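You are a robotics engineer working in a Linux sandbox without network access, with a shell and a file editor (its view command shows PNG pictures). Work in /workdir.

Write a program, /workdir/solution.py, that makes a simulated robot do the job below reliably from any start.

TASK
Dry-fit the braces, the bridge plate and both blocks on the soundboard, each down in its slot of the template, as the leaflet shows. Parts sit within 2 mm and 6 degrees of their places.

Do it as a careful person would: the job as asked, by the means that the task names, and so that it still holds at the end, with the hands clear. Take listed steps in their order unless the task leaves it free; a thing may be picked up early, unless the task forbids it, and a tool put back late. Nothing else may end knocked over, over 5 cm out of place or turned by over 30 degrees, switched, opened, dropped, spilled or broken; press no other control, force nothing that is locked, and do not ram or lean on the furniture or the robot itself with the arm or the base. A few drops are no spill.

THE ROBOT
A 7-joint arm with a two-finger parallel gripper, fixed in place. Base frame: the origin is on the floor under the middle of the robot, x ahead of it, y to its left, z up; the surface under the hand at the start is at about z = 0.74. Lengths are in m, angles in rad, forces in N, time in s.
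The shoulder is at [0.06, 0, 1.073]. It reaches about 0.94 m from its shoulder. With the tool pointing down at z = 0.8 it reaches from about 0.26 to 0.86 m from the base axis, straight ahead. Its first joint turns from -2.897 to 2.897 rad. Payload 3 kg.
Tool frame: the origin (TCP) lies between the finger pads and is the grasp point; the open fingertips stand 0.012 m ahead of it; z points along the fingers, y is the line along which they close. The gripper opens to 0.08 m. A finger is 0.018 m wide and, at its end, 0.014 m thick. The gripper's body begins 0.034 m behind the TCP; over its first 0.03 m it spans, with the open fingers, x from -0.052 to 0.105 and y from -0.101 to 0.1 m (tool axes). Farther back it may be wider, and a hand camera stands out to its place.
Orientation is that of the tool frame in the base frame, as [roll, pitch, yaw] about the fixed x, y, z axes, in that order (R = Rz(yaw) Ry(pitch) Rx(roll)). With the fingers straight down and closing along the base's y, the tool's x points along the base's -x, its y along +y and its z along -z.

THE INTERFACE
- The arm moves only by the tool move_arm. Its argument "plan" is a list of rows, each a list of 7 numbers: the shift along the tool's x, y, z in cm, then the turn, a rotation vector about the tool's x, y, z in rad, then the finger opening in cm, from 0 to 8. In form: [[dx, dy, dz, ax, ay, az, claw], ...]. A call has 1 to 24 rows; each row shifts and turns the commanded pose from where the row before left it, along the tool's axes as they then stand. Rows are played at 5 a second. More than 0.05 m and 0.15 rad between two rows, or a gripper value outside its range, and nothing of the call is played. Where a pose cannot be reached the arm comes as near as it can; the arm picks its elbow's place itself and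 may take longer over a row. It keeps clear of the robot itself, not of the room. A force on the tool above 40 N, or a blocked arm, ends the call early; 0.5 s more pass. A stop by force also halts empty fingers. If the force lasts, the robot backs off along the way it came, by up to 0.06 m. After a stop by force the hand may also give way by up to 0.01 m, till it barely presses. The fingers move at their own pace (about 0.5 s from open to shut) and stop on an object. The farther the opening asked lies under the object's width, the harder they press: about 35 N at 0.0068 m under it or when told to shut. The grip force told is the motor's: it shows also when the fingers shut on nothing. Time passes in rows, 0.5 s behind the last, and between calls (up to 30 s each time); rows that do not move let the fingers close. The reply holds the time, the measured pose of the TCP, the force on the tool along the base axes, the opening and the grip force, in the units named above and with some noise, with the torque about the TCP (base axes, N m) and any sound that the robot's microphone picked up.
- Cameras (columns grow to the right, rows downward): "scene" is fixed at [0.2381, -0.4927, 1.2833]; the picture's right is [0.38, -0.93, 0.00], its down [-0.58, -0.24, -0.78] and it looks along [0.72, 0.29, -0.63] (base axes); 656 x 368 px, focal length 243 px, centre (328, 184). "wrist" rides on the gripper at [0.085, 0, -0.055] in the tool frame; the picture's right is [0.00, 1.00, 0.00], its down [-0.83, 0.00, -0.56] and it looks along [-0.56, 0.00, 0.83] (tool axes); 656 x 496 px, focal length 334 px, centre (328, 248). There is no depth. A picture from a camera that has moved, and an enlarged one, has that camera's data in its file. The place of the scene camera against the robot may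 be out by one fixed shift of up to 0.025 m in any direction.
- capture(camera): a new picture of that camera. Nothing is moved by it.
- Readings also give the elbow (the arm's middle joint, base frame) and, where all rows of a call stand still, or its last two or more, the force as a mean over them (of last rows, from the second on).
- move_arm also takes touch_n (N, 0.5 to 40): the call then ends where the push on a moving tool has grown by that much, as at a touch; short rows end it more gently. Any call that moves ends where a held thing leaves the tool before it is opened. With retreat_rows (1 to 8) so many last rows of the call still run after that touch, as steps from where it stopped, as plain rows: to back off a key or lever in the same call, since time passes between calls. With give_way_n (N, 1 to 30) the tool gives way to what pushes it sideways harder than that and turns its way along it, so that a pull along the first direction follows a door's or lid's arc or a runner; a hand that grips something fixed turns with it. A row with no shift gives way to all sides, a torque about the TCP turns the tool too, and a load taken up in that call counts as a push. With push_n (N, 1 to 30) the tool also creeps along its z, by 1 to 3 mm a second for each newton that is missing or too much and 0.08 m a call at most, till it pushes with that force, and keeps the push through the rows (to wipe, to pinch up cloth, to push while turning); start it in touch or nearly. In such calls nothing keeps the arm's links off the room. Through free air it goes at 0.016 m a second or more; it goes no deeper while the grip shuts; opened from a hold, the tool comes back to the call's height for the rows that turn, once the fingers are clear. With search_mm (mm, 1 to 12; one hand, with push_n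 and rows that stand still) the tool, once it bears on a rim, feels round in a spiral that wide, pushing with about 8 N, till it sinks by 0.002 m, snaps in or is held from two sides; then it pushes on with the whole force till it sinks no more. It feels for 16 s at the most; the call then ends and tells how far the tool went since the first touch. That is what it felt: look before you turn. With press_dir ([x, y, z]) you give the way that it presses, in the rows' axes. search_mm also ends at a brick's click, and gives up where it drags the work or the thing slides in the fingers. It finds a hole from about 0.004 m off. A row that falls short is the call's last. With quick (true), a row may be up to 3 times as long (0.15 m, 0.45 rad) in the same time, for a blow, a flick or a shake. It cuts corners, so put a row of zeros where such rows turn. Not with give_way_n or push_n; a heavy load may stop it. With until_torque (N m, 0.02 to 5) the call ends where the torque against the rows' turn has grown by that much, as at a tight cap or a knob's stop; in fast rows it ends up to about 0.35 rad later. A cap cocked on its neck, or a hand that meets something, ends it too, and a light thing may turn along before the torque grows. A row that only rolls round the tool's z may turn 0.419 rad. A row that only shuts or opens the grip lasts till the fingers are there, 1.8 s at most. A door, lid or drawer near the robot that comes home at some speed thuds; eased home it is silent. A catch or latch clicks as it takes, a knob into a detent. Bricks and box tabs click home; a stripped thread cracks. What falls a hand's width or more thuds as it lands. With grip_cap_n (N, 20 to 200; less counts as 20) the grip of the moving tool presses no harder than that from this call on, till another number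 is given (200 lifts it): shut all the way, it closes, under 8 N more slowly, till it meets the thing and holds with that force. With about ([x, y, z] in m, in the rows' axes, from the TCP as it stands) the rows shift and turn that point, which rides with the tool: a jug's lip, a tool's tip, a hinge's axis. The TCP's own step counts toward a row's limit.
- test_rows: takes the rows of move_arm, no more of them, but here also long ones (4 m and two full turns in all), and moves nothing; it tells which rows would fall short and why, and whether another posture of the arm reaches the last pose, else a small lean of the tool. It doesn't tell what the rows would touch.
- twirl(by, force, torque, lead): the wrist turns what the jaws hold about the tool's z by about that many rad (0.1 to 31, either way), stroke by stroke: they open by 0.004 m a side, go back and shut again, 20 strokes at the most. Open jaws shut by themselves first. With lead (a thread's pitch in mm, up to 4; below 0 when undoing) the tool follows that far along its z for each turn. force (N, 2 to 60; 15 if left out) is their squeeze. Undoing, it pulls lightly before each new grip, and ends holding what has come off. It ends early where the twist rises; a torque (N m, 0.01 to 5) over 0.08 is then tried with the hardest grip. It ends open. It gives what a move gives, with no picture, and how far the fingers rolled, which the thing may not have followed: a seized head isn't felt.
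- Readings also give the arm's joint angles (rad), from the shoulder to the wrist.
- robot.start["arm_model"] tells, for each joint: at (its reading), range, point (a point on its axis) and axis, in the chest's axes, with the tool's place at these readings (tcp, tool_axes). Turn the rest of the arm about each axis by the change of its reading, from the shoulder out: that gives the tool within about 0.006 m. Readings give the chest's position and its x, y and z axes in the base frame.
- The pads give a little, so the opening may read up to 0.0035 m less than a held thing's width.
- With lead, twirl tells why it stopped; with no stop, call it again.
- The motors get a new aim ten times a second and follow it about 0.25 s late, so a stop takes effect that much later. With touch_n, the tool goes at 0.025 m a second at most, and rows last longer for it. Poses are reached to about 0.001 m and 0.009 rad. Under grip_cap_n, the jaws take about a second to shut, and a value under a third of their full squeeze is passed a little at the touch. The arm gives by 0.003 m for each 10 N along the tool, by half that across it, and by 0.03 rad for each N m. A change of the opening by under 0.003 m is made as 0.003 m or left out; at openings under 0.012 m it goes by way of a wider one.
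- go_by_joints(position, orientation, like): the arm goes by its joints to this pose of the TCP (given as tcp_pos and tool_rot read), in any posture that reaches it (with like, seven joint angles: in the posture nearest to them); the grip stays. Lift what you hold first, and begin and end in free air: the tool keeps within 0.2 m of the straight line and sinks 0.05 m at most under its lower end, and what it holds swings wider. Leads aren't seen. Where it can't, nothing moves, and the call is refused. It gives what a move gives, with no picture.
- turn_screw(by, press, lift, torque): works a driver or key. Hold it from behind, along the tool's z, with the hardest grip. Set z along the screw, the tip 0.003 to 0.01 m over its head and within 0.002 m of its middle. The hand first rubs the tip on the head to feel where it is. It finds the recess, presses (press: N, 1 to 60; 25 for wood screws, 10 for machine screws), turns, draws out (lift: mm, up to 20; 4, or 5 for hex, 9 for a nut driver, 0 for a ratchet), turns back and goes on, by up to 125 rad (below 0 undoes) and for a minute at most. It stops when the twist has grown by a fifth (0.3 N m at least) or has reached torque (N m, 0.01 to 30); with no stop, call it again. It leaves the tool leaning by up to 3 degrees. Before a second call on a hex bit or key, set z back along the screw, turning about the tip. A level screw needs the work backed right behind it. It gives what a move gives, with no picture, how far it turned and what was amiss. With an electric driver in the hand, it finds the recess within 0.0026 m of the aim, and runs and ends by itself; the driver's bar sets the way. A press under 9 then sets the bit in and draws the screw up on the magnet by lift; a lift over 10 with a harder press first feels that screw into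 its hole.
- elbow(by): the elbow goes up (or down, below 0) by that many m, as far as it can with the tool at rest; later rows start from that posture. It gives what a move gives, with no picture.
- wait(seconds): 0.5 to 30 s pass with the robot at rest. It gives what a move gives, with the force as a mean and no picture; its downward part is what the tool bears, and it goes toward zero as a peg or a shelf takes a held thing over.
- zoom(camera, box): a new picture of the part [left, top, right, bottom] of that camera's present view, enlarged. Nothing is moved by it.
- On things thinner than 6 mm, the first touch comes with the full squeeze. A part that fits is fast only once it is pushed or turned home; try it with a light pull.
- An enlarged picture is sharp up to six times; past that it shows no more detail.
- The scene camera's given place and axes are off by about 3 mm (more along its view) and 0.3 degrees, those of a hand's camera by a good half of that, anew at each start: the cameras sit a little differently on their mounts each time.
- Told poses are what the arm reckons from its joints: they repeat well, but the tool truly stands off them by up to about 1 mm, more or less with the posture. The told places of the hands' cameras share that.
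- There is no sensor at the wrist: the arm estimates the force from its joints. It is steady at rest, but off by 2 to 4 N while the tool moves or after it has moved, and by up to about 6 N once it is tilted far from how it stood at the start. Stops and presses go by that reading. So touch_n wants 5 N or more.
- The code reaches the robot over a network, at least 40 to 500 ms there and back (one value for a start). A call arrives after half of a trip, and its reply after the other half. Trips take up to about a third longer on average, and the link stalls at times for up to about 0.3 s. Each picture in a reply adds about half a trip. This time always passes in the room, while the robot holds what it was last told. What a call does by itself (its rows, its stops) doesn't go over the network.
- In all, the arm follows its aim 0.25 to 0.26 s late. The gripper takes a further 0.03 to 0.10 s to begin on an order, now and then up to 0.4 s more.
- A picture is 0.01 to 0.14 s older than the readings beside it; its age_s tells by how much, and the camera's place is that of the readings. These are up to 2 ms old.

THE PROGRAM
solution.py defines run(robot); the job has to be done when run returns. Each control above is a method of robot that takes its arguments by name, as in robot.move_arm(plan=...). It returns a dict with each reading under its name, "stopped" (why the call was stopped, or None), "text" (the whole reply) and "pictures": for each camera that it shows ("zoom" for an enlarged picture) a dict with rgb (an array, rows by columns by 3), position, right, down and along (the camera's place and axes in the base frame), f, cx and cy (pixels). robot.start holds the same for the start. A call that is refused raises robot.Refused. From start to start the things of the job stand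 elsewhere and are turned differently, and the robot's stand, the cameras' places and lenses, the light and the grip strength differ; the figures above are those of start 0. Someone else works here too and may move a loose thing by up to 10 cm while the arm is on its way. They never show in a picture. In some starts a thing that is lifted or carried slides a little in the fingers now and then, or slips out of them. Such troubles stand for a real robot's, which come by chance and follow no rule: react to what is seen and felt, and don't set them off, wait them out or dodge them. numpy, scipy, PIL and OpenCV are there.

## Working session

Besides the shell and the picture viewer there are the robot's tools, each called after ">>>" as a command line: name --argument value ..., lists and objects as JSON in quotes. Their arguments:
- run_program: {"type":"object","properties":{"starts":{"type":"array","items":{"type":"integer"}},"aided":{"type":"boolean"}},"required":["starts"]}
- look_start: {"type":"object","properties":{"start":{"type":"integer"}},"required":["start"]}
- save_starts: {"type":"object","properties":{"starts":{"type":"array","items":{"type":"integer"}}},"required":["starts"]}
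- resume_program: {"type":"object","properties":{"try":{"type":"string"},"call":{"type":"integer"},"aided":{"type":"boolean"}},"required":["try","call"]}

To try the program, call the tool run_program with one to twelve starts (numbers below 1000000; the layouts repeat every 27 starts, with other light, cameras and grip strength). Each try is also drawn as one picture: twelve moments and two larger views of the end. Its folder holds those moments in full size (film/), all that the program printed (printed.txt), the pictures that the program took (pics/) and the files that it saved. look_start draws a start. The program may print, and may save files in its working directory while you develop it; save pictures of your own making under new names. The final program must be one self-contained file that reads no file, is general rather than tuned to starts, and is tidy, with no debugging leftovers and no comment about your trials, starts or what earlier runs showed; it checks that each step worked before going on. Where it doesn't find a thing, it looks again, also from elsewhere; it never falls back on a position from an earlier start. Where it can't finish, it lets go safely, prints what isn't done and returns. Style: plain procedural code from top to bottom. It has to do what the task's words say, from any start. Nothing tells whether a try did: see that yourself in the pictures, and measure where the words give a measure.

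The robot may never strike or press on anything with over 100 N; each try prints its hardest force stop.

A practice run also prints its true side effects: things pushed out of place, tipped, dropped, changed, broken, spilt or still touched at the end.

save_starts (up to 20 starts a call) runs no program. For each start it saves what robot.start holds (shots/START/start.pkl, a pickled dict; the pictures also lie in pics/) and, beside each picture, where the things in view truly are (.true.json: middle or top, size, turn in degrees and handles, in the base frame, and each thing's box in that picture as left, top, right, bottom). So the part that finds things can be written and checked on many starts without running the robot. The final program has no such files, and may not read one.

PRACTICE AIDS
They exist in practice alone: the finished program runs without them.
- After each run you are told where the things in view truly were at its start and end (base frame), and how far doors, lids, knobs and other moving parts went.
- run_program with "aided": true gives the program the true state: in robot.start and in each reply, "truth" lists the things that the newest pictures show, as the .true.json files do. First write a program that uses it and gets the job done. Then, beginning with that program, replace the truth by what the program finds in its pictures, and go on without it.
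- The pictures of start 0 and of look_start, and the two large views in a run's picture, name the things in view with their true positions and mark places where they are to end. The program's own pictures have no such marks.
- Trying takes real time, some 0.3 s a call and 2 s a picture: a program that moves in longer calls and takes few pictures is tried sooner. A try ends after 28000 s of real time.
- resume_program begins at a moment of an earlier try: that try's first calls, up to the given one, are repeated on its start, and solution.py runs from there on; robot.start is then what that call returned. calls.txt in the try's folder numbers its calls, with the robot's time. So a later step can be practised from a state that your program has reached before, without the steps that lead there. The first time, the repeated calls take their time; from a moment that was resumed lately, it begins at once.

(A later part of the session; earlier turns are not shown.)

```bash
cd /workdir; cat src/c_pic.py src/d_board.py src/d_parts.py
```

```text
# ---------------------------------------------------------------- pictures

def develop(job, shot):
    """A wrist picture with its corrected camera, its colours and the pixels that the fingers leave free."""
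    told = frame(shot["position"])
    left, _, right = np.linalg.svd(np.column_stack([shot["right"], shot["down"], shot["along"]]))
    told[:3, :3] = left @ right
    rgb = shot["rgb"].astype(np.float32) * job.white
    light = cv2.GaussianBlur(rgb.sum(2), (0, 0), 0.8) + 20
    pic = SimpleNamespace(told=told, camera=told @ job.mount, f=shot["f"], centre=np.array([shot["cx"], shot["cy"]]),
                          rgb=rgb, light=light, chroma=(rgb[..., 0] - rgb[..., 2]) / light, tool=job.tool)
    half = job.opening / MM / 2
    fingers = [apply(job.tool, np.array([(x, side * (half + y), z) for x, y, z in piece]) * MM)
               for side in (-1, 1) for piece in FINGER_SHAPE]
    pic.free = ~cover(pic, fingers, 3)
    return pic


def snap(job):
    return develop(job, job.robot.capture(camera="wrist")["pictures"]["wrist"])


def project(pic, points):
    local = apply(inverse(pic.camera), points)
    return local[..., :2] / np.maximum(local[..., 2:], 5 * MM) * pic.f + pic.centre


def cast(pic, points, height):
    """Where the camera's rays through these points meet a level plane."""
    eye = pic.camera[:3, 3]
    rays = points - eye
    return eye + rays * (height - eye[2]) / np.minimum(rays[..., 2:], -MM)


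def sample(image, pixels):
    """The image's values at these pixel places; 0 outside of it."""
    at = np.clip(pixels, -9, 9999).astype(np.float32).reshape(len(pixels), -1, 2) - 0.5
    values = cv2.remap(image.astype(np.float32, copy=False), at, None, cv2.INTER_LINEAR)
    return values.reshape(pixels.shape[:-1] + image.shape[2:])


def paint(mask, outlines, grow=0):
    """Fill the convex hull of each set of pixel places, grown by some pixels."""
    for outline in outlines:
        hull = cv2.convexHull(np.round((np.clip(outline, -3000, 3000) - 0.5) * 8).astype(np.int32))
        cv2.fillConvexPoly(mask, hull, 1, shift=3)
        if grow:
            cv2.polylines(mask, [hull], True, 1, 2 * grow, shift=3)
    return mask


def cover(pic, bodies, grow=0):
    """The pixels that convex bodies hide."""
    return paint(np.zeros(pic.chroma.shape, np.uint8), [project(pic, b) for b in bodies], grow) > 0


def from_above(pic, image, corner, cells, cell):
    """The image as it lies on a level plane: columns along x and rows along y from a corner."""
    x, y = np.meshgrid(np.arange(cells[0]) + 0.5, np.arange(cells[1]) + 0.5)
    return sample(image, project(pic, corner + cell * np.dstack([x, y, 0 * x])))


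def search_across(pic, image, points, directions, reach, order):
    """Look across model lines for the strongest fall (order 1) or dark line (order 2) of an image.

    Gives the search directions, the offsets in pixels, and the values before, at and behind each find.
    """
    pixels = project(pic, points)
    tangent = project(pic, points + MM * directions) - pixels
    normals = tangent[:, ::-1] * (1, -1) / (np.linalg.norm(tangent, axis=1, keepdims=True) + 1e-9)
    span = np.clip(reach * pic.f / np.linalg.norm(points - pic.camera[:3, 3], axis=1), 2, 60)[:, None]
    steps = np.arange(-span.max() - 5, span.max() + 5, 0.25)
    profile = sample(image, pixels[:, None] + steps[:, None] * normals[:, None])
    response = gaussian_filter1d(profile, 4.5, axis=1, order=order) * (-1) ** order
    best = np.argmax(np.where(abs(steps) <= span, response * (1 - 0.4 * (steps / span) ** 2), -np.inf), 1)
    rows = np.arange(len(best))
    low, peak, high = (response[rows, best + k] for k in (-1, 0, 1))
    between = np.clip((low - high) / (2 * np.minimum(low - 2 * peak + high, -1e-9)), -1, 1)
    return normals, steps[best] + 0.25 * between, [profile[rows, best + k] for k in (-12, 0, 12)]


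def fit_pose(pic, pose, spread, reaches, measure):
    """Move a pose till a model's lines lie on what measure(pose, reach) finds in the picture.

    spread tells how far it may be off in each of its own six freedoms. Gives the pose and the
    remaining miss, in pixels, of each model point in view (infinite where nothing was found).
    """
    change, miss = np.zeros(6), np.zeros(0)
    for reach in reaches:
        now = pose @ frame(change[:3], change[3:])
        points, normals, offsets, found = measure(now, reach)
        if found.sum() < 4:
            return now, np.full(len(points), np.inf)
        pixels = project(pic, apply(now, points))
        slopes = np.column_stack([((project(pic, apply(now @ frame(e[:3], e[3:]), points)) - pixels) * normals).sum(1)
                                  for e in np.eye(6) * 1e-5]) / 1e-5
        step = np.zeros(6)
        for scale in np.geomspace(max(2, reach * 1500), max(0.5, reach * 300), 5):
            weights = found / (1 + ((offsets - slopes @ step) / scale) ** 2)
            step = np.linalg.solve(slopes.T * weights @ slopes + np.diag(np.power(spread, -2.0)),
                                   slopes.T * weights @ offsets - change / np.square(spread))
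        change += step
        miss = np.where(found, abs(offsets - slopes @ step), np.inf)
    return pose @ frame(change[:3], change[3:]), miss


# ---------------------------------------------------------------- finding the template

def match_soundboard(pic, around, radius, turns, cell):
    """Find the pale guitar outline near a point. Gives the board's pose and how well it matches."""
    count = int(2 * (radius + 0.26) / cell)
    corner = around - (count * cell / 2, count * cell / 2, 0)
    seen = from_above(pic, pic.free, corner, (count, count), cell) > 0.99
    light = np.log(from_above(pic, pic.rgb[..., 1], corner, (count, count), cell) + 10)
    light = (light - light[seen].mean()) * seen if seen.any() else 0 * light
    seen, size = seen.astype(np.float32), int(0.52 / cell)
    outline = np.array([(x, y, 0) for x, y in BODY] + [(-x, y, 0) for x, y in BODY[::-1]]) * MM
    best = (-1, None)
    for turn in turns:
        turned = frame((size / 2 * cell, size / 2 * cell, 0), (0, 0, turn))
        body = np.zeros((size, size), np.float32)
        cv2.fillPoly(body, [np.int32((apply(turned, outline)[:, :2] / cell - 0.5) * 8)], 1, shift=3)
        rim = cv2.dilate(body, np.ones((int(0.02 / cell) | 1,) * 2))
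        hole = np.int32((apply(turned, np.r_[SOUNDHOLE[:2], 0] * MM)[:2] / cell - 0.5) * 8)
        cv2.circle(body, tuple(map(int, hole)), int(SOUNDHOLE[2] * MM / cell * 8), 0, -1, shift=3)
        n, n_body, total, total_body, squares = (
            cv2.matchTemplate(image, kernel, cv2.TM_CCORR)
            for image, kernel in ((seen, rim), (seen, body), (light, rim), (light, body), (light ** 2, rim)))
        n = np.maximum(n, 1)
        variances = (squares - total ** 2 / n) * (n_body - n_body ** 2 / n)
        score = (total_body - total * n_body / n) / np.sqrt(np.maximum(variances, 1)) * (n > 0.45 * rim.sum())
        _, value, _, at = cv2.minMaxLoc(score)
        if value > best[0]:
            best = (value, frame(corner + cell * np.array([*at, 0])) @ turned)
    return best[::-1]


def fit_template(pic, board, hidden, spread, reaches):
    """Fit the template's dark lines. Gives the board's pose and how many line points agree with it."""
    light = np.log(pic.rgb[..., 0] + 10)
    pixels = project(pic, apply(board, LINE_POINTS))
    view = sample(pic.free & ~hidden, pixels[:, None] + [(-6, -6), (6, 6), (0, 0)]).min(1) > 0.99
    points, directions = LINE_POINTS[view], LINE_DIRECTIONS[view]
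    if len(points) < 20:
        return board, 0

    def measure(pose, reach):
        normals, offsets, (before, line, behind) = search_across(
            pic, light, apply(pose, points), directions @ pose[:3, :3].T, reach, 2)
        return points, normals, offsets, np.minimum(before, behind) - line > 0.04

    pose, miss = fit_pose(pic, board, spread, reaches, measure)
    return pose, int((miss < 0.7).sum())


# ---------------------------------------------------------------- finding the parts

@dataclass(eq=False)
class Part:
    kind: str
    pose: np.ndarray
    slot: tuple = None      # the slot that it sits in
    seen: object = None     # the last picture that showed it
    stray: bool = False     # whether it rests on anything else than the flat bench


def body(part):
    return apply(part.pose, corners(part.kind))


def outline_points(pic, kind, pose):
    """Points along a part's outline in the picture and the outline's directions, in the part's frame."""
    shape = corners(kind)
    pixels = project(pic, apply(pose, shape))
    hull = cv2.convexHull(pixels.astype(np.float32), returnPoints=False).ravel()
    points, directions = [], []
    for a, b in zip(hull, np.roll(hull, -1)):
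        edge = shape[b] - shape[a]
        count = int(min(np.linalg.norm(pixels[b] - pixels[a]) / 2.5, np.linalg.norm(edge) / MM, 40) + 0.7)
        points += [shape[a] + (k + 0.5) / count * edge for k in range(count)]
        directions += [edge / np.linalg.norm(edge)] * count
    return np.reshape(points, (-1, 3)), np.reshape(directions, (-1, 3))


def wood_edges(pic, points, directions, reach):
    """Where the wood ends across these outline points: the normals, the offsets, and whether it ends there at all."""
    normals, offsets, (inside, _, outside) = search_across(pic, pic.chroma, points, directions, reach, 1)
    # Colour bleeds into shadows, so the edge is set where the wood's share of the light is half.
    at = project(pic, points)[:, None] + (offsets[:, None] + np.arange(-3, 3.1, 0.5))[..., None] * normals[:, None]
    wood = (sample(pic.chroma, at) - outside[:, None]) * sample(pic.light, at)
    offsets += np.clip(wood / np.maximum(wood[:, :1], 1), 0, 1).sum(1) / 2 - 3.25
    return normals, offsets, (inside - outside > 0.04) & (inside > 0.08)


def fit_part(pic, kind, pose, hidden, spread, reaches, lowest=-1):
    """Fit a part's outline, from a lowest height up, to the edges of the wood's colour.

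    Gives the pose, the share of the outline that is in view, and the share of that which agrees.
    """
    clear = cv2.erode((pic.free & ~hidden).astype(np.float32), np.ones((3, 3)), borderValue=0)
    share = [0.0]

    def measure(now, reach):
        points, directions = outline_points(pic, kind, now)
        view = points[:, 2] > lowest
        if view.any():
            view &= sample(clear, project(pic, apply(now, points))) > 0.99
        if not view.any():
            return points[view], None, None, view[view]
        share[0] = view.mean()
        return points[view], *wood_edges(pic, apply(now, points[view]), directions[view] @ now[:3, :3].T, reach)

    pose, miss = fit_pose(pic, pose, spread, reaches, measure)
    allowed = 1.2 + 0.4 * MM * pic.f / np.linalg.norm(pose[:3, 3] - pic.camera[:3, 3])
    return pose, share[0], (miss < allowed).mean() if len(miss) else 0.0


def wood_patches(job, pic, hidden, red, level, strength, join):
    """The patches of red or of pale wood as they lie on a level, seen from above.

    Gives the patches as masks of a grid, the grid's cells that are in view and its corner.
    """
    r, g, b = cv2.split(cv2.GaussianBlur(pic.rgb, (0, 0), 1))
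    hue = (r - g) / np.maximum(r - b, 1)
    low, high = (0.56, 0.88) if red else (0.2, 0.56)
    rows, columns = np.indices(hidden.shape)
    rays = np.dstack([columns - pic.centre[0], rows - pic.centre[1], 0 * rows + pic.f]) @ pic.camera[:3, :3].T
    steep = rays[..., 2] < -0.5 * np.linalg.norm(rays, axis=2)
    corner, cells = apply(job.board, (0, 0, level)) - (0.38, 0.55, 0), (int(0.72 / CELL), int(1.15 / CELL))
    seen = from_above(pic, pic.free & steep & ~hidden, corner, cells, CELL) > 0.99
    wood = seen & (from_above(pic, (pic.chroma > strength) & (hue > low) & (hue < high), corner, cells, CELL) > 0.5)
    count, labels = cv2.connectedComponents(cv2.dilate(np.uint8(wood), np.ones((join, join))))
    large = np.flatnonzero(np.bincount(labels[wood], minlength=count) > 80)
    return [wood & (labels == label) for label in large], seen, corner


def patch_middle(patch, corner):
    return corner + CELL * np.r_[np.argwhere(patch).mean(0)[::-1], 0]


def best_matches(pic, patch, seen, corner, kinds, plate_lift, least_length):
    """The kinds and poses whose outlines cover most of a patch of wood and least else, seen from above."""
    cells = np.argwhere(patch)[:, ::-1]
    low, high = np.maximum(cells.min(0) - 25, 0), cells.max(0) + 26
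    window = np.s_[low[1]:high[1], low[0]:high[0]]
    worth = np.where(patch[window], 1, -1.0 * seen[window]).astype(np.float32)
    middle = patch_middle(patch, corner)
    best = {}
    for kind in kinds:
        length, shape, plate = SIZES[kind][0] * MM, corners(kind), kind == "bridge plate"
        foot = corner[2] + plate_lift * plate
        waist = foot + SIZES[kind][2] * MM / 2
        for yaw in np.arange(0, 2 * np.pi if plate or LYING in kind else np.pi, 5 * MM / length):
            if np.ptp(cells @ [np.cos(yaw), np.sin(yaw)]) * CELL < least_length * length:
                continue
            pose = frame((*cast(pic, middle, waist)[:2], foot), (0, 0, yaw))
            outline = cast(pic, apply(pose, shape), corner[2])[:, :2]
            width, height = np.int32(np.ptp(outline, axis=0) / CELL) + 1
            if height > worth.shape[0] or width > worth.shape[1]:
                continue
            mask = paint(np.zeros((height, width), np.float32), [(outline - outline.min(0)) / CELL])
            _, score, _, at = cv2.minMaxLoc(cv2.matchTemplate(worth, mask, cv2.TM_CCORR))
            key = kind, LYING in kind and yaw >= np.pi
            if score > max(best.get(key, [0])[0], 0.3 * mask.sum()):
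                shift = corner[:2] + (low + at) * CELL - outline.min(0)
                pose[:2, 3] = cast(pic, middle + (*shift, 0), waist)[:2]
                best[key] = (score, kind, pose)
    ranked = sorted(best.values(), key=lambda b: -b[0])
    return [b[1:] for b in ranked if b[0] > 0.75 * ranked[0][0]]


def end_signs(pic, kind, pose, hidden):
    """For both ends of a part: 1 if the wood ends there, -1 if it doesn't, 0 if that can't be seen."""
    length, _, height = np.array(SIZES[kind]) * MM
    side = 10 * MM * (kind == "bridge plate")
    spots = np.array([[(end * (length / 2 + past), side, min(height, 4 * MM)) for past in (-6 * MM, 6 * MM)]
                      for end in (-1, 1)])
    pixels = project(pic, apply(pose, spots))
    seen = sample(pic.free & ~hidden, pixels).min(1) > 0.99
    inside, beyond = sample(pic.chroma, pixels).T
    beyond *= ~(sample(cover(pic, [apply(pose, corners(kind))], 2), pixels[:, 1]) > 0)
    return seen * np.where(inside > beyond + 0.04, 1, -1)


def explained(job, pic, *more):
    """The pixels of the known parts, of the leaflet, of the plate's rest and of some more bodies."""
    bodies = [body(p) for p in job.parts if p is not job.held] + [apply(job.board, span_corners(LEAFLET_PLACE))]
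    if job.riser is not None:
        bodies.append(apply(job.riser, span_corners(RISER_SPAN)))
    return cover(pic, bodies + list(more), 2)


def find_new_parts(job, pic):
    """Explain the wood on the bench that no known part accounts for."""
    hidden = explained(job, pic, apply(job.board, span_corners(BOARD_SPAN)))
    for kinds in (RED_WOOD, PALE_WOOD):
        patches, seen, corner = wood_patches(job, pic, hidden, kinds is RED_WOOD, -BOARD, 0.09, 3)
        for patch in patches:
            for _ in range(4):
                lift = RISER * (job.riser is None)
                guesses = best_matches(pic, patch, seen, corner, kinds, lift, 0.75) if patch.sum() > 80 else []
                if not guesses:
                    break
                fits = [(kind, *fit_part(pic, kind, pose, hidden, RESTING, [6 * MM, 4 * MM, 2 * MM, 2 * MM]))
                        for kind, pose in guesses]
                kind, pose, share, agree = max(fits, key=lambda f: f[3] + 0.1 * (f is fits[0]))
                outline = cover(pic, [apply(pose, corners(kind))], 2)
                patch &= from_above(pic, outline, corner, seen.shape[::-1], CELL) == 0
                whole = share > 0.8 if "block" in kind else end_signs(pic, kind, pose, hidden).min() > 0
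                if whole and share > 0.6 and agree > 0.7:
                    job.parts.append(Part(kind, pose, seen=pic))
                    hidden |= outline


def over_board(job, point):
    low, high = np.array(BOARD_SPAN).T * MM
    return bool(np.all(abs(apply(inverse(job.board), point) - (low + high) / 2)[:2] < (high - low)[:2] / 2))


def stray_patches(job, pic, kind, near):
    """The unexplained patches of a part's colour, on the bench or on the template, the nearest first."""
    red, found = kind in RED_WOOD, []
    for level in (-BOARD, TEMPLATE):
        patches, seen, corner = wood_patches(job, pic, explained(job, pic), red, level, 0.2 if red else 0.14, 15)
        found += [(patch_middle(p, corner), p, seen, corner) for p in patches
                  if over_board(job, patch_middle(p, corner)) == (level > 0)]
    return sorted(found, key=lambda f: np.linalg.norm(f[0][:2] - near[:2]))


def fit_stray(job, pic, kind, near):
    """The part of this kind next to a place, however it lies, and how well its outline agrees."""
    best = (None, 0)
    for middle, *patch in stray_patches(job, pic, kind, near)[:1]:
        plate, hidden = kind == "bridge plate", explained(job, pic)
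        for lift in (0, RISER) if plate and job.riser is None else (0,):
            for guess, pose in best_matches(pic, *patch, [kind] if plate else [kind, kind + LYING], lift, 0.5):
                for spread, doubt in ((RESTING, 0), (FALLEN, 0.15)):
                    fit, share, agree = fit_part(pic, guess, pose, hidden, spread, [8 * MM, 4 * MM, 2 * MM, MM])
                    fit[2, 3] += max(0, pose[2, 3] - apply(fit, corners(guess))[:, 2].min())
                    debug("  stray", guess, lift, inverse(job.board) @ fit, share, agree)
                    if share > 0.4 and agree - doubt > best[1]:
                        clear = spread is RESTING and agree > 0.75 and not over_board(job, middle)
                        best = (Part(guess, fit, seen=pic, stray=not clear), agree - doubt)
    return best


def update_parts(job, pic):
    """Check the loose parts that a picture shows well, forget those that are gone and add new ones."""
    for part in [p for p in job.parts if not (p.slot or p.stray)]:
        ray = part.pose[:3, 3] - pic.camera[:3, 3]
        if ray[2] > -0.4 * np.linalg.norm(ray) or apply(inverse(pic.camera), body(part))[:, 2].min() < 15 * MM:
            continue
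        others = [body(p) for p in job.parts if p is not part]
        hidden = cover(pic, [apply(job.board, span_corners(BOARD_SPAN))] + others, 2)
        pose, share, agree = fit_part(pic, part.kind, part.pose, hidden, RESTING, [4 * MM, 2 * MM, 1.5 * MM])
        if share < 0.35:
            continue
        if agree < 0.55 or ("block" not in part.kind and end_signs(pic, part.kind, pose, hidden).min() < 0):
            job.parts.remove(part)
        elif agree > 0.7:
            part.pose, part.seen = pose, pic
    find_new_parts(job, pic)


def notch_side(pic, part):
    """A cross brace's kind and the end (1 or -1) that its notch lies toward, or None if that isn't clear."""
    _, width, height = np.array(SIZES[part.kind]) * MM
    near = np.sign(apply(inverse(part.pose), pic.camera[:3, 3])[1]) * width / 2
    colour, left = pic.rgb[..., 0] - pic.rgb[..., 2], {}
    for kind, y, z in (("lower cross brace", -near, 0.72 * height), ("upper cross brace", near, 0.25 * height)):
        for end in (1, -1):
            spots = [(end * NOTCH_AT + x * MM, y, z) for x in (-1.5, 0, 1.5, -14, -10, 10, 14)]
            values = sample(colour, project(pic, apply(part.pose, spots)))
            left[kind, end] = values[:3].mean() / max(np.median(values[3:]), 1)
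    first, second = sorted(left, key=left.get)[:2]
    return first if left[first] < 0.55 and left[second] > left[first] + 0.25 else None
```

```bash
cd /workdir; cat dev/x_debug.py dev/h.py dev/t_plan.py dev/sm.py dev/x_resume.py; ls runs | tail -15
```

```text
def debug(*items):
    out = []
    for it in items:
        if isinstance(it, np.ndarray) and it.shape == (4, 4):
            out.append("[%s | %s]" % (" ".join("%.1f" % v for v in it[:3, 3] * 1000), " ".join("%.1f" % v for v in Rotation.from_matrix(it[:3, :3]).as_rotvec() / DEG)))
        elif isinstance(it, Part):
            near = sorted(_truth[0] or [], key=lambda t: np.linalg.norm(np.array(t["centre"])[:2] - it.pose[:2, 3]))[:1]
            out.append(it.kind[:6] + "".join(" T(%s %s z%.0f/%.0f t%s)" % (t["name"][:4], np.int32(np.round(apply(inverse(it.pose), t["centre"])[:2] * 1000)), t["foot_top_z"][0] * 1000 - 761, t["foot_top_z"][1] * 1000 - 761 - SIZES[it.kind][2], t.get("tilt")) for t in near if "foot_top_z" in t))
        elif isinstance(it, float):
            out.append("%.2f" % it)
        else:
            out.append(str(it))
    _out(" ".join(out))


import pickle, copy, time, traceback
_t0 = time.time()
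_snap, _log, _calls, _file, _truth = snap, [], [0], [], [None]
def _out(text):
    if _file:
        _file[0].write(text + "\n"); _file[0].flush()
    else:
        print(text)
def snap(job):
    pic = _snap(job)
    _log.append(dict(call=_calls[0], told=pic.told, tool=job.tool, opening=job.opening, mount=job.mount, white=job.white, board=job.board, riser=job.riser, grip=job.grip, truth=_truth[0],
                     aim=job.aim, stance=job.stance, claw=job.claw,
                     parts=[{**{k: v for k, v in vars(p).items() if k != "seen"}, "held": p is job.held} for p in job.parts]))
    pickle.dump(_log, open("log.pkl", "wb"))
    _out("  pic %d" % (len(_log) - 1))
    return pic


class _Proxy:
    def __init__(self, robot):
        self._robot = robot
    def __getattr__(self, name):
        what = getattr(self._robot, name)
        if name in ("start", "Refused"):
            return what
        def call(**kw):
            if _calls[0] > 900 or time.time() - _t0 > 3000:
                raise RuntimeError("dev limit")
            r = what(**kw)
            _calls[0] += 1
            if name != "capture":
                extra = {k: v for k, v in kw.items() if k != "plan"}
                _out("    #%d t=%.1f %s %d %s -> %s op=%.1f g=%.0f F=%s q=%s e=%s %s %s" % (_calls[0], r["t"], name[:4], len(kw.get("plan", [])), extra or "", np.round(np.array(r["tcp_pos"]) * 1000, 1), r["opening"] * 1000, r["grip_force"], np.round(r["force"], 0), np.round(r["joint angles"], 1), np.int32(np.array(r["elbow"]) * 100), "STOP " + r["stopped"][:75] if r["stopped"] else "",
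                     " ".join("SOUND " + l for l in r["text"].splitlines() if "sound" in l.lower() or "heard" in l.lower())))
                if r["stopped"] and "as much as was asked" not in r["stopped"]:
                    _out("STOP<%s>" % r["stopped"][15:60])
            else:
                _truth[0] = r.get("truth")
            return r
        return call

_run = run
def run(robot):
    _file.append(open("log.txt", "w"))
    t = time.process_time()
    try:
        _run(_Proxy(robot))
    except Exception:
        _out("CRASH " + traceback.format_exc())
        print("CRASH")
    _out("cpu %.0f s" % (time.process_time() - t))
from sol import *
import pickle,time,json,glob
from PIL import Image
np.set_printoptions(precision=1,suppress=True,linewidth=200)
def truth(s):
    T=[]
    for f in glob.glob(f'/workdir/shots/{s%27}/pics/*.true.json')+glob.glob(f'/workdir/runs/01[12]_start{s%27}/pics/*.true.json'):
        for t in json.load(open(f))['things']:
            m=np.array(t['centre'])
            if not any(np.linalg.norm(m-u[1])<0.005 for u in T): T.append((t['name'],m,t['yaw']))
    return T
def draw(pic,parts,k=1):
    im=cv2.resize(np.clip(pic.rgb,0,255).astype(np.uint8),None,fx=k,fy=k,interpolation=cv2.INTER_CUBIC)
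    for p in parts:
        uv=project(pic,body(p))*k-0.5; h=cv2.convexHull(np.int32(np.clip(uv,-3000,3000)*8))
        cv2.polylines(im,[h],True,(0,255,255),1,cv2.LINE_AA,3)
        cv2.putText(im,p.kind[:6],tuple(np.int32(np.clip(uv.mean(0),-99,3000)+(8,-8))),0,0.35,(255,0,255),1)
    return im
def mont(ims,cols,f='/workdir/pics/m.png'):
    ims=list(ims)
    while len(ims)%cols: ims.append(ims[0]*0)
    Image.fromarray(np.vstack([np.hstack(ims[i:i+cols]) for i in range(0,len(ims),cols)])).save(f)
def replay(run,i):
    run=glob.glob(f'/workdir/runs/{run}')[0]
    L=pickle.load(open(run+'/log.pkl','rb'))[i]
    for f in sorted(glob.glob(run+'/pics/*_wrist.json'))[1:][i:]:
        shot=json.load(open(f))
        if np.linalg.norm(np.array(shot['position'])-L['told'][:3,3])<1.5e-4: break
    shot['rgb']=np.array(Image.open(f.replace('.json','.png')).convert('RGB'))
    job=SimpleNamespace(**L); job.parts=[Part(**{k:v for k,v in p.items() if k!='held'}) for p in L['parts']]
    job.held=next((p for p,q in zip(job.parts,L['parts']) if q['held']),None); job.shoulder=np.array([0.06,0,1.073])
    return job,develop(job,shot)
from h import *
L=pickle.load(open('layouts.pkl','rb'))
for s,(board,P) in L.items():
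    if not any(k=='bridge plate' for k,p in P): print(s,'-'); continue
    job=SimpleNamespace(board=board,parts=[Part(k,p) for k,p in P],held=None,riser=None,shoulder=np.array([0.06,0,1.073]),failed=[],stance=np.array([.663,.266,.98,1.57,-.16]),opening=0.04,claw=0.04)
    out=[]; t=time.time()
    for _ in range(4):
        o=next_move(job,SLOTS[0],candidates(job,'bridge plate'))
        if o is None: out.append('NONE'); break
        w=find_way(job,raised(o.stance,HOVER))
        out.append(f"{o.part.kind[:6]} s={o.hold[0,3]*1000:.0f} yaw={o.stance[3]/DEG:.0f} lean={o.stance[4]/DEG:.0f} c={o.cost:.0f} {'fit' if o.goal is not None else 'park'} w{len(w or [])}")
        job.stance=raised(o.stance,0.025); job.held=o.part; job.grip=inverse(o.hold)
        if o.part.kind=='bridge plate' and job.riser is None: job.riser=o.part.pose
        if o.goal is not None: out[-1]+=f" w{len(find_way(job,raised(stance_of(o.goal@o.hold),0.019)) or [])}"; break
        for n,pl in enumerate(parking_places(job,o.part,o.hold,o.opening)):
            w=find_way(job,raised(stance_of(pl@o.hold),0.015))
            if w: break
        else: out.append('NOPARK'); break
        o.part.pose=pl; out[-1]+=f" #{n} {np.int32(pl[:2,3]*1000)} w{len(w)}"; job.held=None; job.stance=raised(stance_of(pl@o.hold),0.045)
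    print(s,round(time.time()-t,1),' | '.join(out))
"""Compact summary of a try: slots with anything unusual in full, the rest as one figure."""
import sys,re,glob
for run in sys.argv[2:]:
  for d in sorted(glob.glob(f'/workdir/runs/{run}')):
    L=[l.rstrip() for l in open(d+'/log.txt') if not l.startswith(('    #','board','  stray'))]
    L=[l for l in L if not l.startswith('STOP<3: it sank')]
    t=' '.join(L).replace('  pic ','p')
    t=re.sub(r'-0\.0\b','0',t); t=re.sub(r'\b0\.0\b','0',t)
    parts=t.split('slot (')[1:]
    ok=[];print('==',d.split('/')[-1])
    for i,p in enumerate(parts):
        if p.startswith("'end"):
            bad=re.findall(r'seated (\w+\s?\w*) +T\(([^)]*)\)',p)
            bad=sorted({b for b in bad if not re.search(r'z0/[01] t[01]$',b[1].replace('-0','0'))})
            print('  end bad:',bad, p[-12:]); continue
        odd=re.search('TROUBLE|FAILED|no plan|not conf|found|STOP|replanned|CRASH',p) or p.count('feel')>1 or p.count('held')>1
        m=re.findall(r'seated .*?T\(([^)]*)\) \[[^\]]*\] ([\d.]+) ([\d.]+) ([\d.]+)',p)
        if odd or not m or float(m[-1][1])>1.4 or not re.search(r'z0/[01] t[01]$',m[-1][0].replace('-0','0')):
            print('  %d ('%i+re.sub(r'plan (\w+) \w* ?\w* ?\[([-\d.]+) [^|]*\| ([^\]]*)\]',r'plan \1[\2|\3]',p)[:int(sys.argv[1])])
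        else: ok.append(m[-1][1])
    print('  ok',' '.join(ok))

def restore(robot, run, i):
    L = pickle.load(open(f"/workdir/runs/{run}/log.pkl", "rb"))[i]
    _file.append(open("log.txt", "w"))
    job = SimpleNamespace(**L)
    job.robot = _Proxy(robot)
    job.parts = [Part(**{k: v for k, v in p.items() if k != "held"}) for p in L["parts"]]
    for p in job.parts: p.slot = p.slot and SLOTS[SLOTS.index(p.slot)]
    job.held = next((p for p, q in zip(job.parts, L["parts"]) if q["held"]), None)
    job.shoulder = np.array([0.06, 0, 1.073])
    job.joints = robot.start["joint angles"]; job.time = 0; job.failed = []; job.width = job.opening + 0.001 if job.held else 0
    return job
044_start0
045_start0
046_start0
047_start10
047_start18
047_start19
047_start2
047_start23
047_start24
047_start25
047_start26
047_start4
047_start7
047_start8
047_start9
```

```bash
cd /workdir; python3 dev/sm.py 900 '047_start4' '047_start10' '047_start24' '047_start23'; grep -n -B8 -A3 "TROUBLE" runs/047_start23/log.txt | cut -c1-260 | head -70
```

```text
== 047_start4
  0 ('bridge plate', 0, 77, 0) plan tail[0|0 180.0 0] 0.00 False p5 plan bridge[-36.4|0 156.0 0] 32.62 False p6 plan bridge[0|0 180.0 0] 0.47 True p7 STOP<1: the force on the tool passed its limit at > p8 held [-0.3 -0.8 0 | 0 0 0] 0.84 1.00 [1 1] down [-0.6 0.6 3.7 | -0.2 -0.1 0.4] p9 seated bridge T(lowe [ 18 199] z-21/-9 t0) [0 -0.3 0 | 0 0 0.1] 0.45 0.34 1.00 
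  2 ('upper cross brace', 30.05, 30.05, -135) plan upper[64.0|-180.0 0 0] 1.80 True p14 not confirmed p15 p16 found cross brace [-56.6 329.2 -21.0 | 0 0 1.7] False p17 plan upper[64.0|-180.0 0 0] 1.80 True p18 p19 held [1.2 -0.6 0 | 0 0 0.2] 0.61 1.00 [0 1] down [0.2 0.3 -0.5 | 0.2 0.1 0] p20 seated upper  T(uppe [0 1] z0/0 t0) [0.5 -0.1 0.1 | 0 0 0.2] 0.72 0.67 1.00 
  15 ('cedar brace', -57, -153, 0) no plan p57 p58 p59 p60 found cedar brace [89.0 -461.4 -21.0 | 0 0 152.0] False plan cedar[11.6|0 -140.0 0] 22.33 False p61 p62 p63 found cedar brace [87.6 -460.8 -21.0 | 0 0 155.4] False no plan p64 p65 found cedar brace [87.7 -460.8 -21.0 | 0 0 155.4] False no plan p66 p67 found cedar brace [87.7 -460.8 -21.0 | 0 0 155.4] False no plan p68 p69 found cedar brace [87.6 -460.8 -21.0 | 0 0 155.3] False no plan p70 p71 found cedar brace [87.7 -460.7 -21.0 | 0 0 155.3] False no plan p72 p73 found cedar brace [87.7 -460.8 -21.0 | 0 0 155.3] False no plan p74 p75 found cedar brace [87.7 -460.8 -21.0 | 0 0 155.3] False no plan p76 p77 found cedar brace [87.7 -460.8 -21.0 | 0 0 155.4] False cpu 171 s
  ok 0.67 0.62 0.59 0.55 0.51 0.58 0.52 0.44 0.52 0.48 0.46 0.68 0.49
== 047_start10
  0 ('bridge plate', 0, 77, 0) plan bridge[-36.7|0 172.0 0] 1.97 True p5 STOP<6: the held thing left the tool; the commande> TROUBLE 0.00 p6 p7 found bridge plate [71.5 -317.6 -12.9 | 5.0 5.5 -33.8] True STOP<7: the held thing left the tool; the commande> p8 p9 found bridge plate [-52.5 -277.3 -12.9 | 9.6 -9.9 -40.6] True p10 p11 found bridge plate [-52.1 -278.7 -14.9 | 6.5 -7.4 -41.0] True p12 p13 found bridge plate [-49.6 -283.0 -20.9 | 0 0 -40.2] False plan bridge[0|-180.0 0 0] 0.39 True p14 TROUBLE 37.70 p15 p16 found bridge plate [-49.3 -283.1 -20.9 | 0 0 -40.2] False plan bridge[21.0|-180.0 0 0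] 0.74 True p17 p18 held [0.4 0.6 0 | 0 0 0.2] 0.85 1.00 [0 1] down [-0.6 0.8 3.7 | 0.4 0.1 0.1] p19 seated bridge T(lowe [ 52 210] z-21/-9 t0) [-0.1 -0.4 0 | 0 0 0] 0.44 0.34 1.00 
  2 ('upper cross brace', 30.05, 30.05, -135) plan upper[64.0|-180.0 0 0] 1.80 True p24 not confirmed p25 p26 found cross brace [-59.8 324.6 -20.9 | 0 0 2.7] False p27 plan upper[64.0|-180.0 0 0] 1.80 True p28 p29 held [0.2 -1.4 0 | 0 0 0] 0.61 1.00 [0 1] down [-0.6 -0.2 0.3 | -0.2 0.1 -0.2] p30 seated upper  T(uppe [0 1] z0/0 t0) [0.5 0 0 | 0 0 0] 0.53 0.57 1.00 
  10 ('finger brace', -107.83, 61.87, 45) plan finger[15.4|-180.0 0 0] 2.06 True p52 p53 held [-1.4 -0.8 0 | 0 0 -0.1] 0.14 1.00 [0 1] down [1.1 -0.3 2.1 | -0.1 0.2 -0.3] feel [-0.4 -1.5  1. ] p54 seated finger T(fing [4 1] z0/3 t4) [3.7 1.7 0 | 0 0 3.2] 4.96 0.55 1.00 p55 p56 found finger brace [-109.6 59.0 3.0 | 0 0 45.1] True p57 seated finger T(fing [-4 -1] z0/3 t4) [-3.7 -1.7 0 | 0 0 3.3] 4.95 0.55 1.00 p58 p59 found finger brace [-150.4 320.2 -20.9 | 0 0 45.1] False plan finger[0|0 180.0 0] 0.00 True p60 p61 held [0.4 1.0 0 | 0 0 -0.2] 0.39 1.00 [1 0] down [0.7 0.6 -0.5 | 0 -0.2 -0.2] p62 seated finger T(fing [ 0 -1] z0/0 t0) [-0.3 0.3 0 | 0 0 0.2] 0.48 0.55 1.00 
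  16 ('neck block', 0, -172, 0) no plan p78 p79 p80 p81 found neck block [205.5 -250.2 -21.0 | 0 0 4.0] False no plan p82 p83 found neck block [205.6 -250.2 -21.0 | 0 0 4.0] False no plan p84 p85 found neck block [205.5 -250.2 -21.0 | 0 0 4.0] False no plan p86 p87 found neck block [205.5 -250.2 -21.0 | 0 0 4.0] False no plan p88 p89 found neck block [205.5 -250.2 -21.0 | 0 0 4.0] False no plan p90 p91 found neck block [205.5 -250.2 -21.0 | 0 0 4.0] False no plan p92 p93 found neck block [205.5 -250.2 -21.0 | 0 0 4.0] False no plan p94 p95 found neck block [205.5 -250.2 -21.0 | 0 0 4.0] False no plan p96 p97 found neck block [205.5 -250.2 -21.0 | 0 0 4.0] False cpu 163 s
  ok 0.56 0.77 0.75 0.46 0.58 0.43 0.68 0.65 0.80 0.30 0.62 0.46 0.34
== 047_start24
  0 ('bridge plate', 0, 77, 0) no plan p5 p6 p7 p8 found bridge plate [108.3 -436.9 -8.0 | 0 0 28.2] False no plan p9 p10 found bridge plate [108.3 -436.9 -8.0 | 0 0 28.2] False no plan p11 p12 found bridge plate [108.3 -436.8 -8.0 | 0 0 28.2] False no plan p13 p14 found bridge plate [108.3 -436.8 -8.0 | 0 0 28.2] False no plan p15 p16 found bridge plate [108.3 -436.8 -8.0 | 0 0 28.2] False no plan p17 p18 found bridge plate [108.3 -436.8 -8.0 | 0 0 28.2] False no plan p19 p20 found bridge plate [108.3 -436.8 -8.0 | 0 0 28.2] False no plan p21 p22 found bridge plate [108.3 -436.8 -8.0 | 0 0 28.2] False no plan p23 p24 found bridge plate [108.3 -436.9 -8.0 | 0 0 28.2] False cpu 302 s
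  ok 
== 047_start23
  0 ('bridge plate', 0, 77, 0) plan bridge[-36.4|0 156.0 0] 32.62 False p5 plan bridge[0|0 180.0 0] 0.47 True p6 STOP<1: the force on the tool passed its limit at > TROUBLE 36.10 p7 p8 found bridge plate [-271.5 -239.2 -21.0 | 0 0 89.8] False plan bridge[-14.0|0 180.0 0] 0.84 True p9 STOP<1: the force on the tool passed its limit at > TROUBLE 33.10 p10 p11 found bridge plate [-271.8 -239.3 -21.0 | 0 0 89.8] False plan bridge[-28.0|0 180.0 0] 1.21 True p12 p13 held [0.1 -0.4 0 | 0 0 -0.8] 0.80 1.00 [1 0] down [-1.3 0.8 3.2 | -0.2 0.1 -0.1] p14 seated bridge T(lowe [ 61 195] z-21/-9 t0) [-0.5 5.4 0 | 0 0 -0.2] 5.66 0.34 0.95 p15 p16 found bridge plate [-0.9 80.4 3.0 | 0 0 0] True STOP<16: the force on the tool passed its limit at> p17 seated bridge T(lowe [ 61 195] z-21/-9 t0) [0.4 9.1 0 | 0 0 -1.4] 11.00 0.34 0.95 p18 p19 found bridge plate [0.5 77.4 3.0 | 0 0 -0.1] True p20 seated bridge T(lo
  9 ('finger brace', -79.55, 33.59, 45) plan finger[-7.8|179.6 0 12.6] 11.21 True p46 p47 held [7.5 -0.5 0 | 0 0 0.5] 0.62 1.00 [0 1] TROUBLE 5.70 p48 p49 found finger brace [-31.1 -278.6 -21.0 | 0 0 134.2] False plan finger[10.9|-179.6 0 12.6] 2.23 True p50 p51 held [-0.1 -0.4 0 | 0 0 0] 0.26 1.00 [0 1] down [-0.3 -0.3 -0.6 | 0 -0.1 -0.1] p52 seated finger T(fing [-1  0] z0/0 t0) [0.2 -0.3 0 | 0 0 0.2] 0.50 0.55 1.00 
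  10 ('finger brace', -107.83, 61.87, 45) plan finger[17.1|-179.6 0 12.6] 5.76 True p53 p54 held [-3.1 0 0 | 0 0 0] 0.08 1.00 [0 1] TROUBLE 6.20 p55 p56 found finger brace [-120.9 -280.2 -21.0 | 0 0 0.3] False plan finger[0|0 180.0 0] 0.26 True p57 p58 held [-0.4 0.2 0 | 0 0 0] 0.41 1.00 [1 0] down [-0.7 -0.6 2.2 | 0.7 0.1 0] feel [-0.9  0.7 -0.4] p59 seated finger T(fing [ 1 -1] z0/0 t0) [-0.2 0.4 0 | 0 0 0.2] 0.60 0.55 1.00 
  17 ('tail block', 0, 207, 0) plan tail[-15.5|0 150.0 0] 16.15 False p78 plan tail[0|0 180.0 0] 0.26 True p79 p80 held [-0.2 0.4 0 | 0 0 -0.6] 0.69 0.99 [1 1] down [-0.2 0.1 -0.2 | -0.1 0.1 0] p81 seated tail b T(shor [-23 -53] z0/-55 t0) [-0.1 0.2 0 | 0 0 0.5] 0.49 0.75 1.00 
  end bad: [('bridge', 'long [ 5 50] z0/10 t0'), ('tail b', 'shor [-23 -53] z0/-55 t0')] 00 cpu 120 s
  ok 0.67 0.68 0.62 0.45 0.48 0.62 0.62 0.57 0.52 0.34 0.61 0.56 0.46 0.64
30-    #28 t=72.4 move 5  -> [ 393.5 -360.9  799.7] op=35.2 g=0 F=[-3.  1. -2.] q=[-1.1  0.5  0.2  2.2  0.2  0.8 -2.6] e=[ 16 -19 131]  
31-plan bridge plate [-0.0 0.0 11.7 | 0.0 180.0 0.0] 0.47 True
32-    #29 t=75.0 move 6  -> [ 393.9 -324.9  804.9] op=38.2 g=0 F=[-1. -1. -0.] q=[-0.9  0.3  0.1  2.5 -0.1  0.3 -2.3] e=[ 17 -13 134]  
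33-  pic 6
34-    #31 t=78.5 move 4 {'touch_n': 8} -> [ 392.8 -323.9  771.1] op=38.2 g=0 F=[-1.  0.  1.] q=[-0.9  0.4  0.1  2.5 -0.1  0.3 -2.3] e=[ 19 -15 132]  
35-    #32 t=81.3 move 10 {'touch_n': 8} -> [ 393.  -324.   751.6] op=38.2 g=0 F=[-2.  1.  2.] q=[-0.9  0.5  0.1  2.5 -0.1  0.2 -2.2] e=[ 20 -16 131]  
36-    #33 t=82.3 move 1  -> [ 392.6 -324.1  751.6] op=36.1 g=0 F=[-2.  3.  5.] q=[-0.9  0.5  0.1  2.5 -0.1  0.2 -2.2] e=[ 20 -16 131] STOP stopped in row 1: the force on the tool passed its limit at 40 N (the readi 
37-STOP<1: the force on the tool passed its limit at >
38:TROUBLE 36.10
39-    #34 t=83.2 move 1  -> [ 392.5 -324.   751.6] op=42.1 g=0 F=[-2.  1. -0.] q=[-0.9  0.5  0.1  2.5 -0.1  0.2 -2.2] e=[ 20 -16 131]  
40-    #35 t=84.9 move 5  -> [ 392.5 -324.1  796.4] op=42.1 g=0 F=[-2. -0. -1.] q=[-0.9  0.3  0.1  2.5 -0.1  0.3 -2.3] e=[ 17 -13 134]  
41-    #36 t=90.3 move 23  -> [ 423.7 -349.3  925.4] op=80.0 g=0 F=[-2.  1. -0.] q=[-0.8  0.4  0.1  1.9 -0.1  1.5 -0. ] e=[ 20 -14 132]  
--
47-found bridge plate [-271.5 -239.2 -21.0 | 0.0 -0.0 89.8] False
48-plan bridge plate [-14.0 0.0 11.7 | 0.0 180.0 0.0] 0.84 True
49-    #40 t=99.8 move 20  -> [ 392.4 -337.4  805.4] op=38.2 g=0 F=[-2. -0.  0.] q=[-1.3  0.4  0.4  2.5 -0.4  0.4 -2.1] e=[ 14 -16 134]  
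50-  pic 9
51-    #42 t=103.4 move 4 {'touch_n': 8} -> [ 392.1 -337.5  771.1] op=38.2 g=0 F=[-1. -1.  0.] q=[-1.2  0.5  0.3  2.4 -0.5  0.3 -2. ] e=[ 15 -18 132]  
52-    #43 t=106.9 move 10 {'touch_n': 8} -> [ 392.5 -337.5  751.5] op=38.2 g=1 F=[-2.  2.  6.] q=[-1.2  0.5  0.3  2.4 -0.6  0.3 -1.9] e=[ 16 -20 130]  
53-    #44 t=107.9 move 1  -> [ 392.6 -337.6  751.5] op=33.1 g=0 F=[-1.  1.  2.] q=[-1.2  0.5  0.3  2.4 -0.6  0.3 -1.9] e=[ 16 -20 130] STOP stopped in row 1: the force on the tool passed its limit at 40 N (the readi 
54-STOP<1: the force on the tool passed its limit at >
55:TROUBLE 33.10
56-    #45 t=109.7 move 1  -> [ 392.2 -337.4  752.8] op=39.1 g=0 F=[-1.  1.  0.] q=[-1.2  0.5  0.3  2.4 -0.6  0.3 -1.9] e=[ 16 -20 130]  
57-    #46 t=111.4 move 5  -> [ 392.9 -337.5  797.5] op=39.1 g=0 F=[-1. -1. -1.] q=[-1.3  0.4  0.4  2.4 -0.5  0.4 -2. ] e=[ 14 -17 133]  
58-    #47 t=116.8 move 23  -> [ 422.  -348.4  926.9] op=79.8 g=0 F=[-2.  2. -1.] q=[-1.2  0.5  0.5  1.9 -0.2  1.5  0.1] e=[ 16 -17 132]  
--
326-    #225 t=562.3 move 4 {'touch_n': 8} -> [ 699.5 -397.5  776.6] op=33.1 g=0 F=[-1. -0.  1.] q=[-0.4  1.1 -0.3  1.2  0.5  0.9  1.5] e=[ 34 -13 115]  
327-    #226 t=565.1 move 10 {'touch_n': 8} -> [ 698.7 -397.3  756.6] op=33.1 g=0 F=[-1.  1.  0.] q=[-0.4  1.1 -0.3  1.2  0.5  0.9  1.5] e=[ 34 -13 114]  
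328-    #227 t=566.2 move 1  -> [ 699.8 -397.2  757.5] op=6.0 g=33 F=[-2.  2.  2.] q=[-0.4  1.1 -0.3  1.2  0.5  0.9  1.5] e=[ 34 -13 114]  
329-    #228 t=567.8 move 4  -> [ 699.7 -396.8  781.1] op=5.7 g=32 F=[-2.  0.  0.] q=[-0.4  1.1 -0.3  1.2  0.5  0.9  1.5] e=[ 34 -13 116]  
330-    #229 t=574.0 move 24  -> [599.  -74.7 847.2] op=5.7 g=33 F=[-2. -1. -0.] q=[-0.2  0.4  0.   2.2 -0.2  0.7 -0.5] e=[ 25  -2 133]  
331-    #230 t=575.5 move 4  -> [590.1 -45.1 797.2] op=5.7 g=32 F=[-2. -0.  0.] q=[-0.1  0.5  0.1  2.2 -0.3  0.6 -0.6] e=[ 27  -2 131]  
332-  pic 47
333-held [7.5 -0.5 0.0 | 0.0 -0.0 0.5] 0.62 1.00 [0 1]
334:TROUBLE 5.70
335-    #232 t=583.0 move 16  -> [ 624.8 -352.8  772.2] op=5.7 g=33 F=[ 0. -1.  1.] q=[-0.8  0.8  0.3  1.8 -0.5  0.5 -2.6] e=[ 26 -19 124]  
336-    #233 t=587.5 move 24 {'touch_n': 8} -> [ 625.2 -354.2  757.7] op=5.7 g=33 F=[-2.  1.  1.] q=[-0.8  0.8  0.3  1.8 -0.5  0.5 -2.6] e=[ 26 -19 122] STOP stopped in row 19: the force on the tool changed by as much as was asked; t 
337-    #234 t=588.5 move 1  -> [ 622.3 -352.8  758.7] op=5.7 g=33 F=[-2.  0. -0.] q=[-0.8  0.8  0.3  1.8 -0.5  0.4 -2.5] e=[ 26 -19 123]  
--
374-  pic 53
375-    #261 t=647.2 move 4 {'touch_n': 8} -> [ 491.6 -317.1  775.1] op=22.8 g=0 F=[-2. -0.  0.] q=[-0.7  0.5  0.1  2.2 -0.1  0.4 -0.7] e=[ 23 -14 130]  
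376-    #262 t=650.0 move 10 {'touch_n': 8} -> [ 491.8 -317.   755.2] op=22.8 g=0 F=[-1.  0.  0.] q=[-0.7  0.6  0.1  2.2 -0.2  0.3 -0.7] e=[ 24 -15 129]  
377-    #263 t=651.1 move 1  -> [ 491.8 -317.   755.3] op=6.2 g=33 F=[-1.  0.  0.] q=[-0.7  0.6  0.1  2.2 -0.2  0.3 -0.7] e=[ 24 -15 129]  
378-    #264 t=652.6 move 4  -> [ 491.5 -316.7  780.1] op=6.2 g=33 F=[-3.  0. -1.] q=[-0.7  0.5  0.1  2.2 -0.1  0.4 -0.7] e=[ 22 -14 131]  
379-    #265 t=655.8 move 11  -> [544.9 -33.4 795.8] op=6.2 g=33 F=[-1. -0.  0.] q=[-0.4  0.4  0.3  2.4 -0.3  0.4 -0.6] e=[ 24  -5 133]  
380-  pic 54
381-held [-3.1 0.0 0.0 | -0.0 -0.0 -0.0] 0.08 1.00 [0 1]
382:TROUBLE 6.20
383-    #267 t=662.8 move 13  -> [ 524.8 -364.7  771.5] op=6.2 g=33 F=[-2. -0. -1.] q=[-0.7  0.6  0.1  2.  -0.1  0.5 -0.6] e=[ 25 -16 127]  
384-    #268 t=667.7 move 24 {'touch_n': 8} -> [ 525.6 -364.6  754.4] op=6.2 g=33 F=[-2.  1.  0.] q=[-0.7  0.7  0.1  2.  -0.1  0.5 -0.6] e=[ 25 -17 127] STOP stopped in row 21: the force on the tool changed by as much as was asked; t 
385-    #269 t=668.6 move 1  -> [ 525.4 -364.5  755.5] op=6.2 g=33 F=[-1.  1. -1.] q=[-0.7  0.7  0.1  2.  -0.1  0.5 -0.6] e=[ 25 -16 127]  
```

```bash
cd /workdir; cat > dev/a.py <<'E'
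import re,glob
for d in sorted(glob.glob('/workdir/runs/0[34]*')):
    try: L=open(d+'/log.txt').read().splitlines()
    except: continue
    for i,l in enumerate(L):
        if l.startswith('plan bridge') :
            seg=L[i:i+12]
            for j,s in enumerate(seg):
                if "move 10 {'touch_n': 8}" in s and j+2<len(seg):
                    z=re.search(r'-> \[\s*([-\d.]+)\s+([-\d.]+)\s+([-\d.]+)',s); F=re.search(r'F=\[[^\]]*\]',s).group()
                    n=seg[j+1]; 
                    if 'op=' not in n: continue
                    if float(z.group(3))>757: break
                    print(d[-11:],z.groups(),F,'STOP' in s,'|',re.search(r'op=\S+ g=\S+ F=\[[^\]]*\]',n).group(),'STOP' if 'STOP' in n else '', '|', re.search(r'op=\S+',seg[j+2]).group() if 'op=' in seg[j+2] else seg[j+2][:30], l[17:50])
                    break
E
python3 dev/a.py
```

```text
047_start10 ('630.7', '-380.3', '752.1') F=[-0.  2.  1.] False | op=28.9 g=28 F=[ 0. -1.  2.]  | op=28.9  [21.0 -0.0 11.7 | -180.0 0.0 0.0
047_start18 ('486.3', '354.9', '752.5') F=[-2.  1.  1.] False | op=28.9 g=37 F=[-3.  2.  0.]  | op=28.9  [0.0 -0.0 11.7 | -180.0 0.0 0.0]
/047_start2 ('393.7', '-386.4', '752.3') F=[ 0. -0.  4.] False | op=28.6 g=44 F=[-1. -0.  6.]  | op=28.6  [-0.0 0.0 11.7 | 0.0 180.0 0.0] 
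047_start23 ('393.', '-324.', '751.6') F=[-2.  1.  2.] False | op=36.1 g=0 F=[-2.  3.  5.] STOP | STOP<1: the force on the tool   [-0.0 0.0 11.7 | 0.0 180.0 0.0] 
047_start23 ('392.5', '-337.5', '751.5') F=[-2.  2.  6.] False | op=33.1 g=0 F=[-1.  1.  2.] STOP | STOP<1: the force on the tool   [-14.0 0.0 11.7 | 0.0 180.0 0.0]
047_start23 ('392.1', '-351.9', '752.') F=[-2. -1.  0.] False | op=28.8 g=34 F=[-2.  0.  2.]  | op=28.8  [-28.0 0.0 11.7 | 0.0 180.0 0.0]
047_start26 ('395.8', '-474.5', '752.6') F=[-3.  0.  2.] False | op=28.9 g=29 F=[-2.  1.  4.]  | op=28.9  [-0.0 0.0 11.7 | 0.0 180.0 0.0] 
/047_start4 ('396.4', '-485.5', '752.5') F=[-1.  0.  1.] False | op=28.8 g=32 F=[0. 1. 1.] STOP | STOP<1: the force on the tool   [-0.0 0.0 11.7 | 0.0 180.0 0.0] 
/047_start7 ('397.', '-483.', '752.6') F=[-1.  1.  2.] False | op=28.9 g=31 F=[-1.  1.  2.]  | op=28.9  [-0.0 0.0 11.7 | 0.0 180.0 0.0] 
/047_start8 ('454.5', '-485.6', '751.9') F=[-0.  0.  2.] False | op=28.8 g=35 F=[0. 1. 3.]  | op=28.8  [-0.0 0.0 11.7 | 0.0 180.0 0.0] 
```

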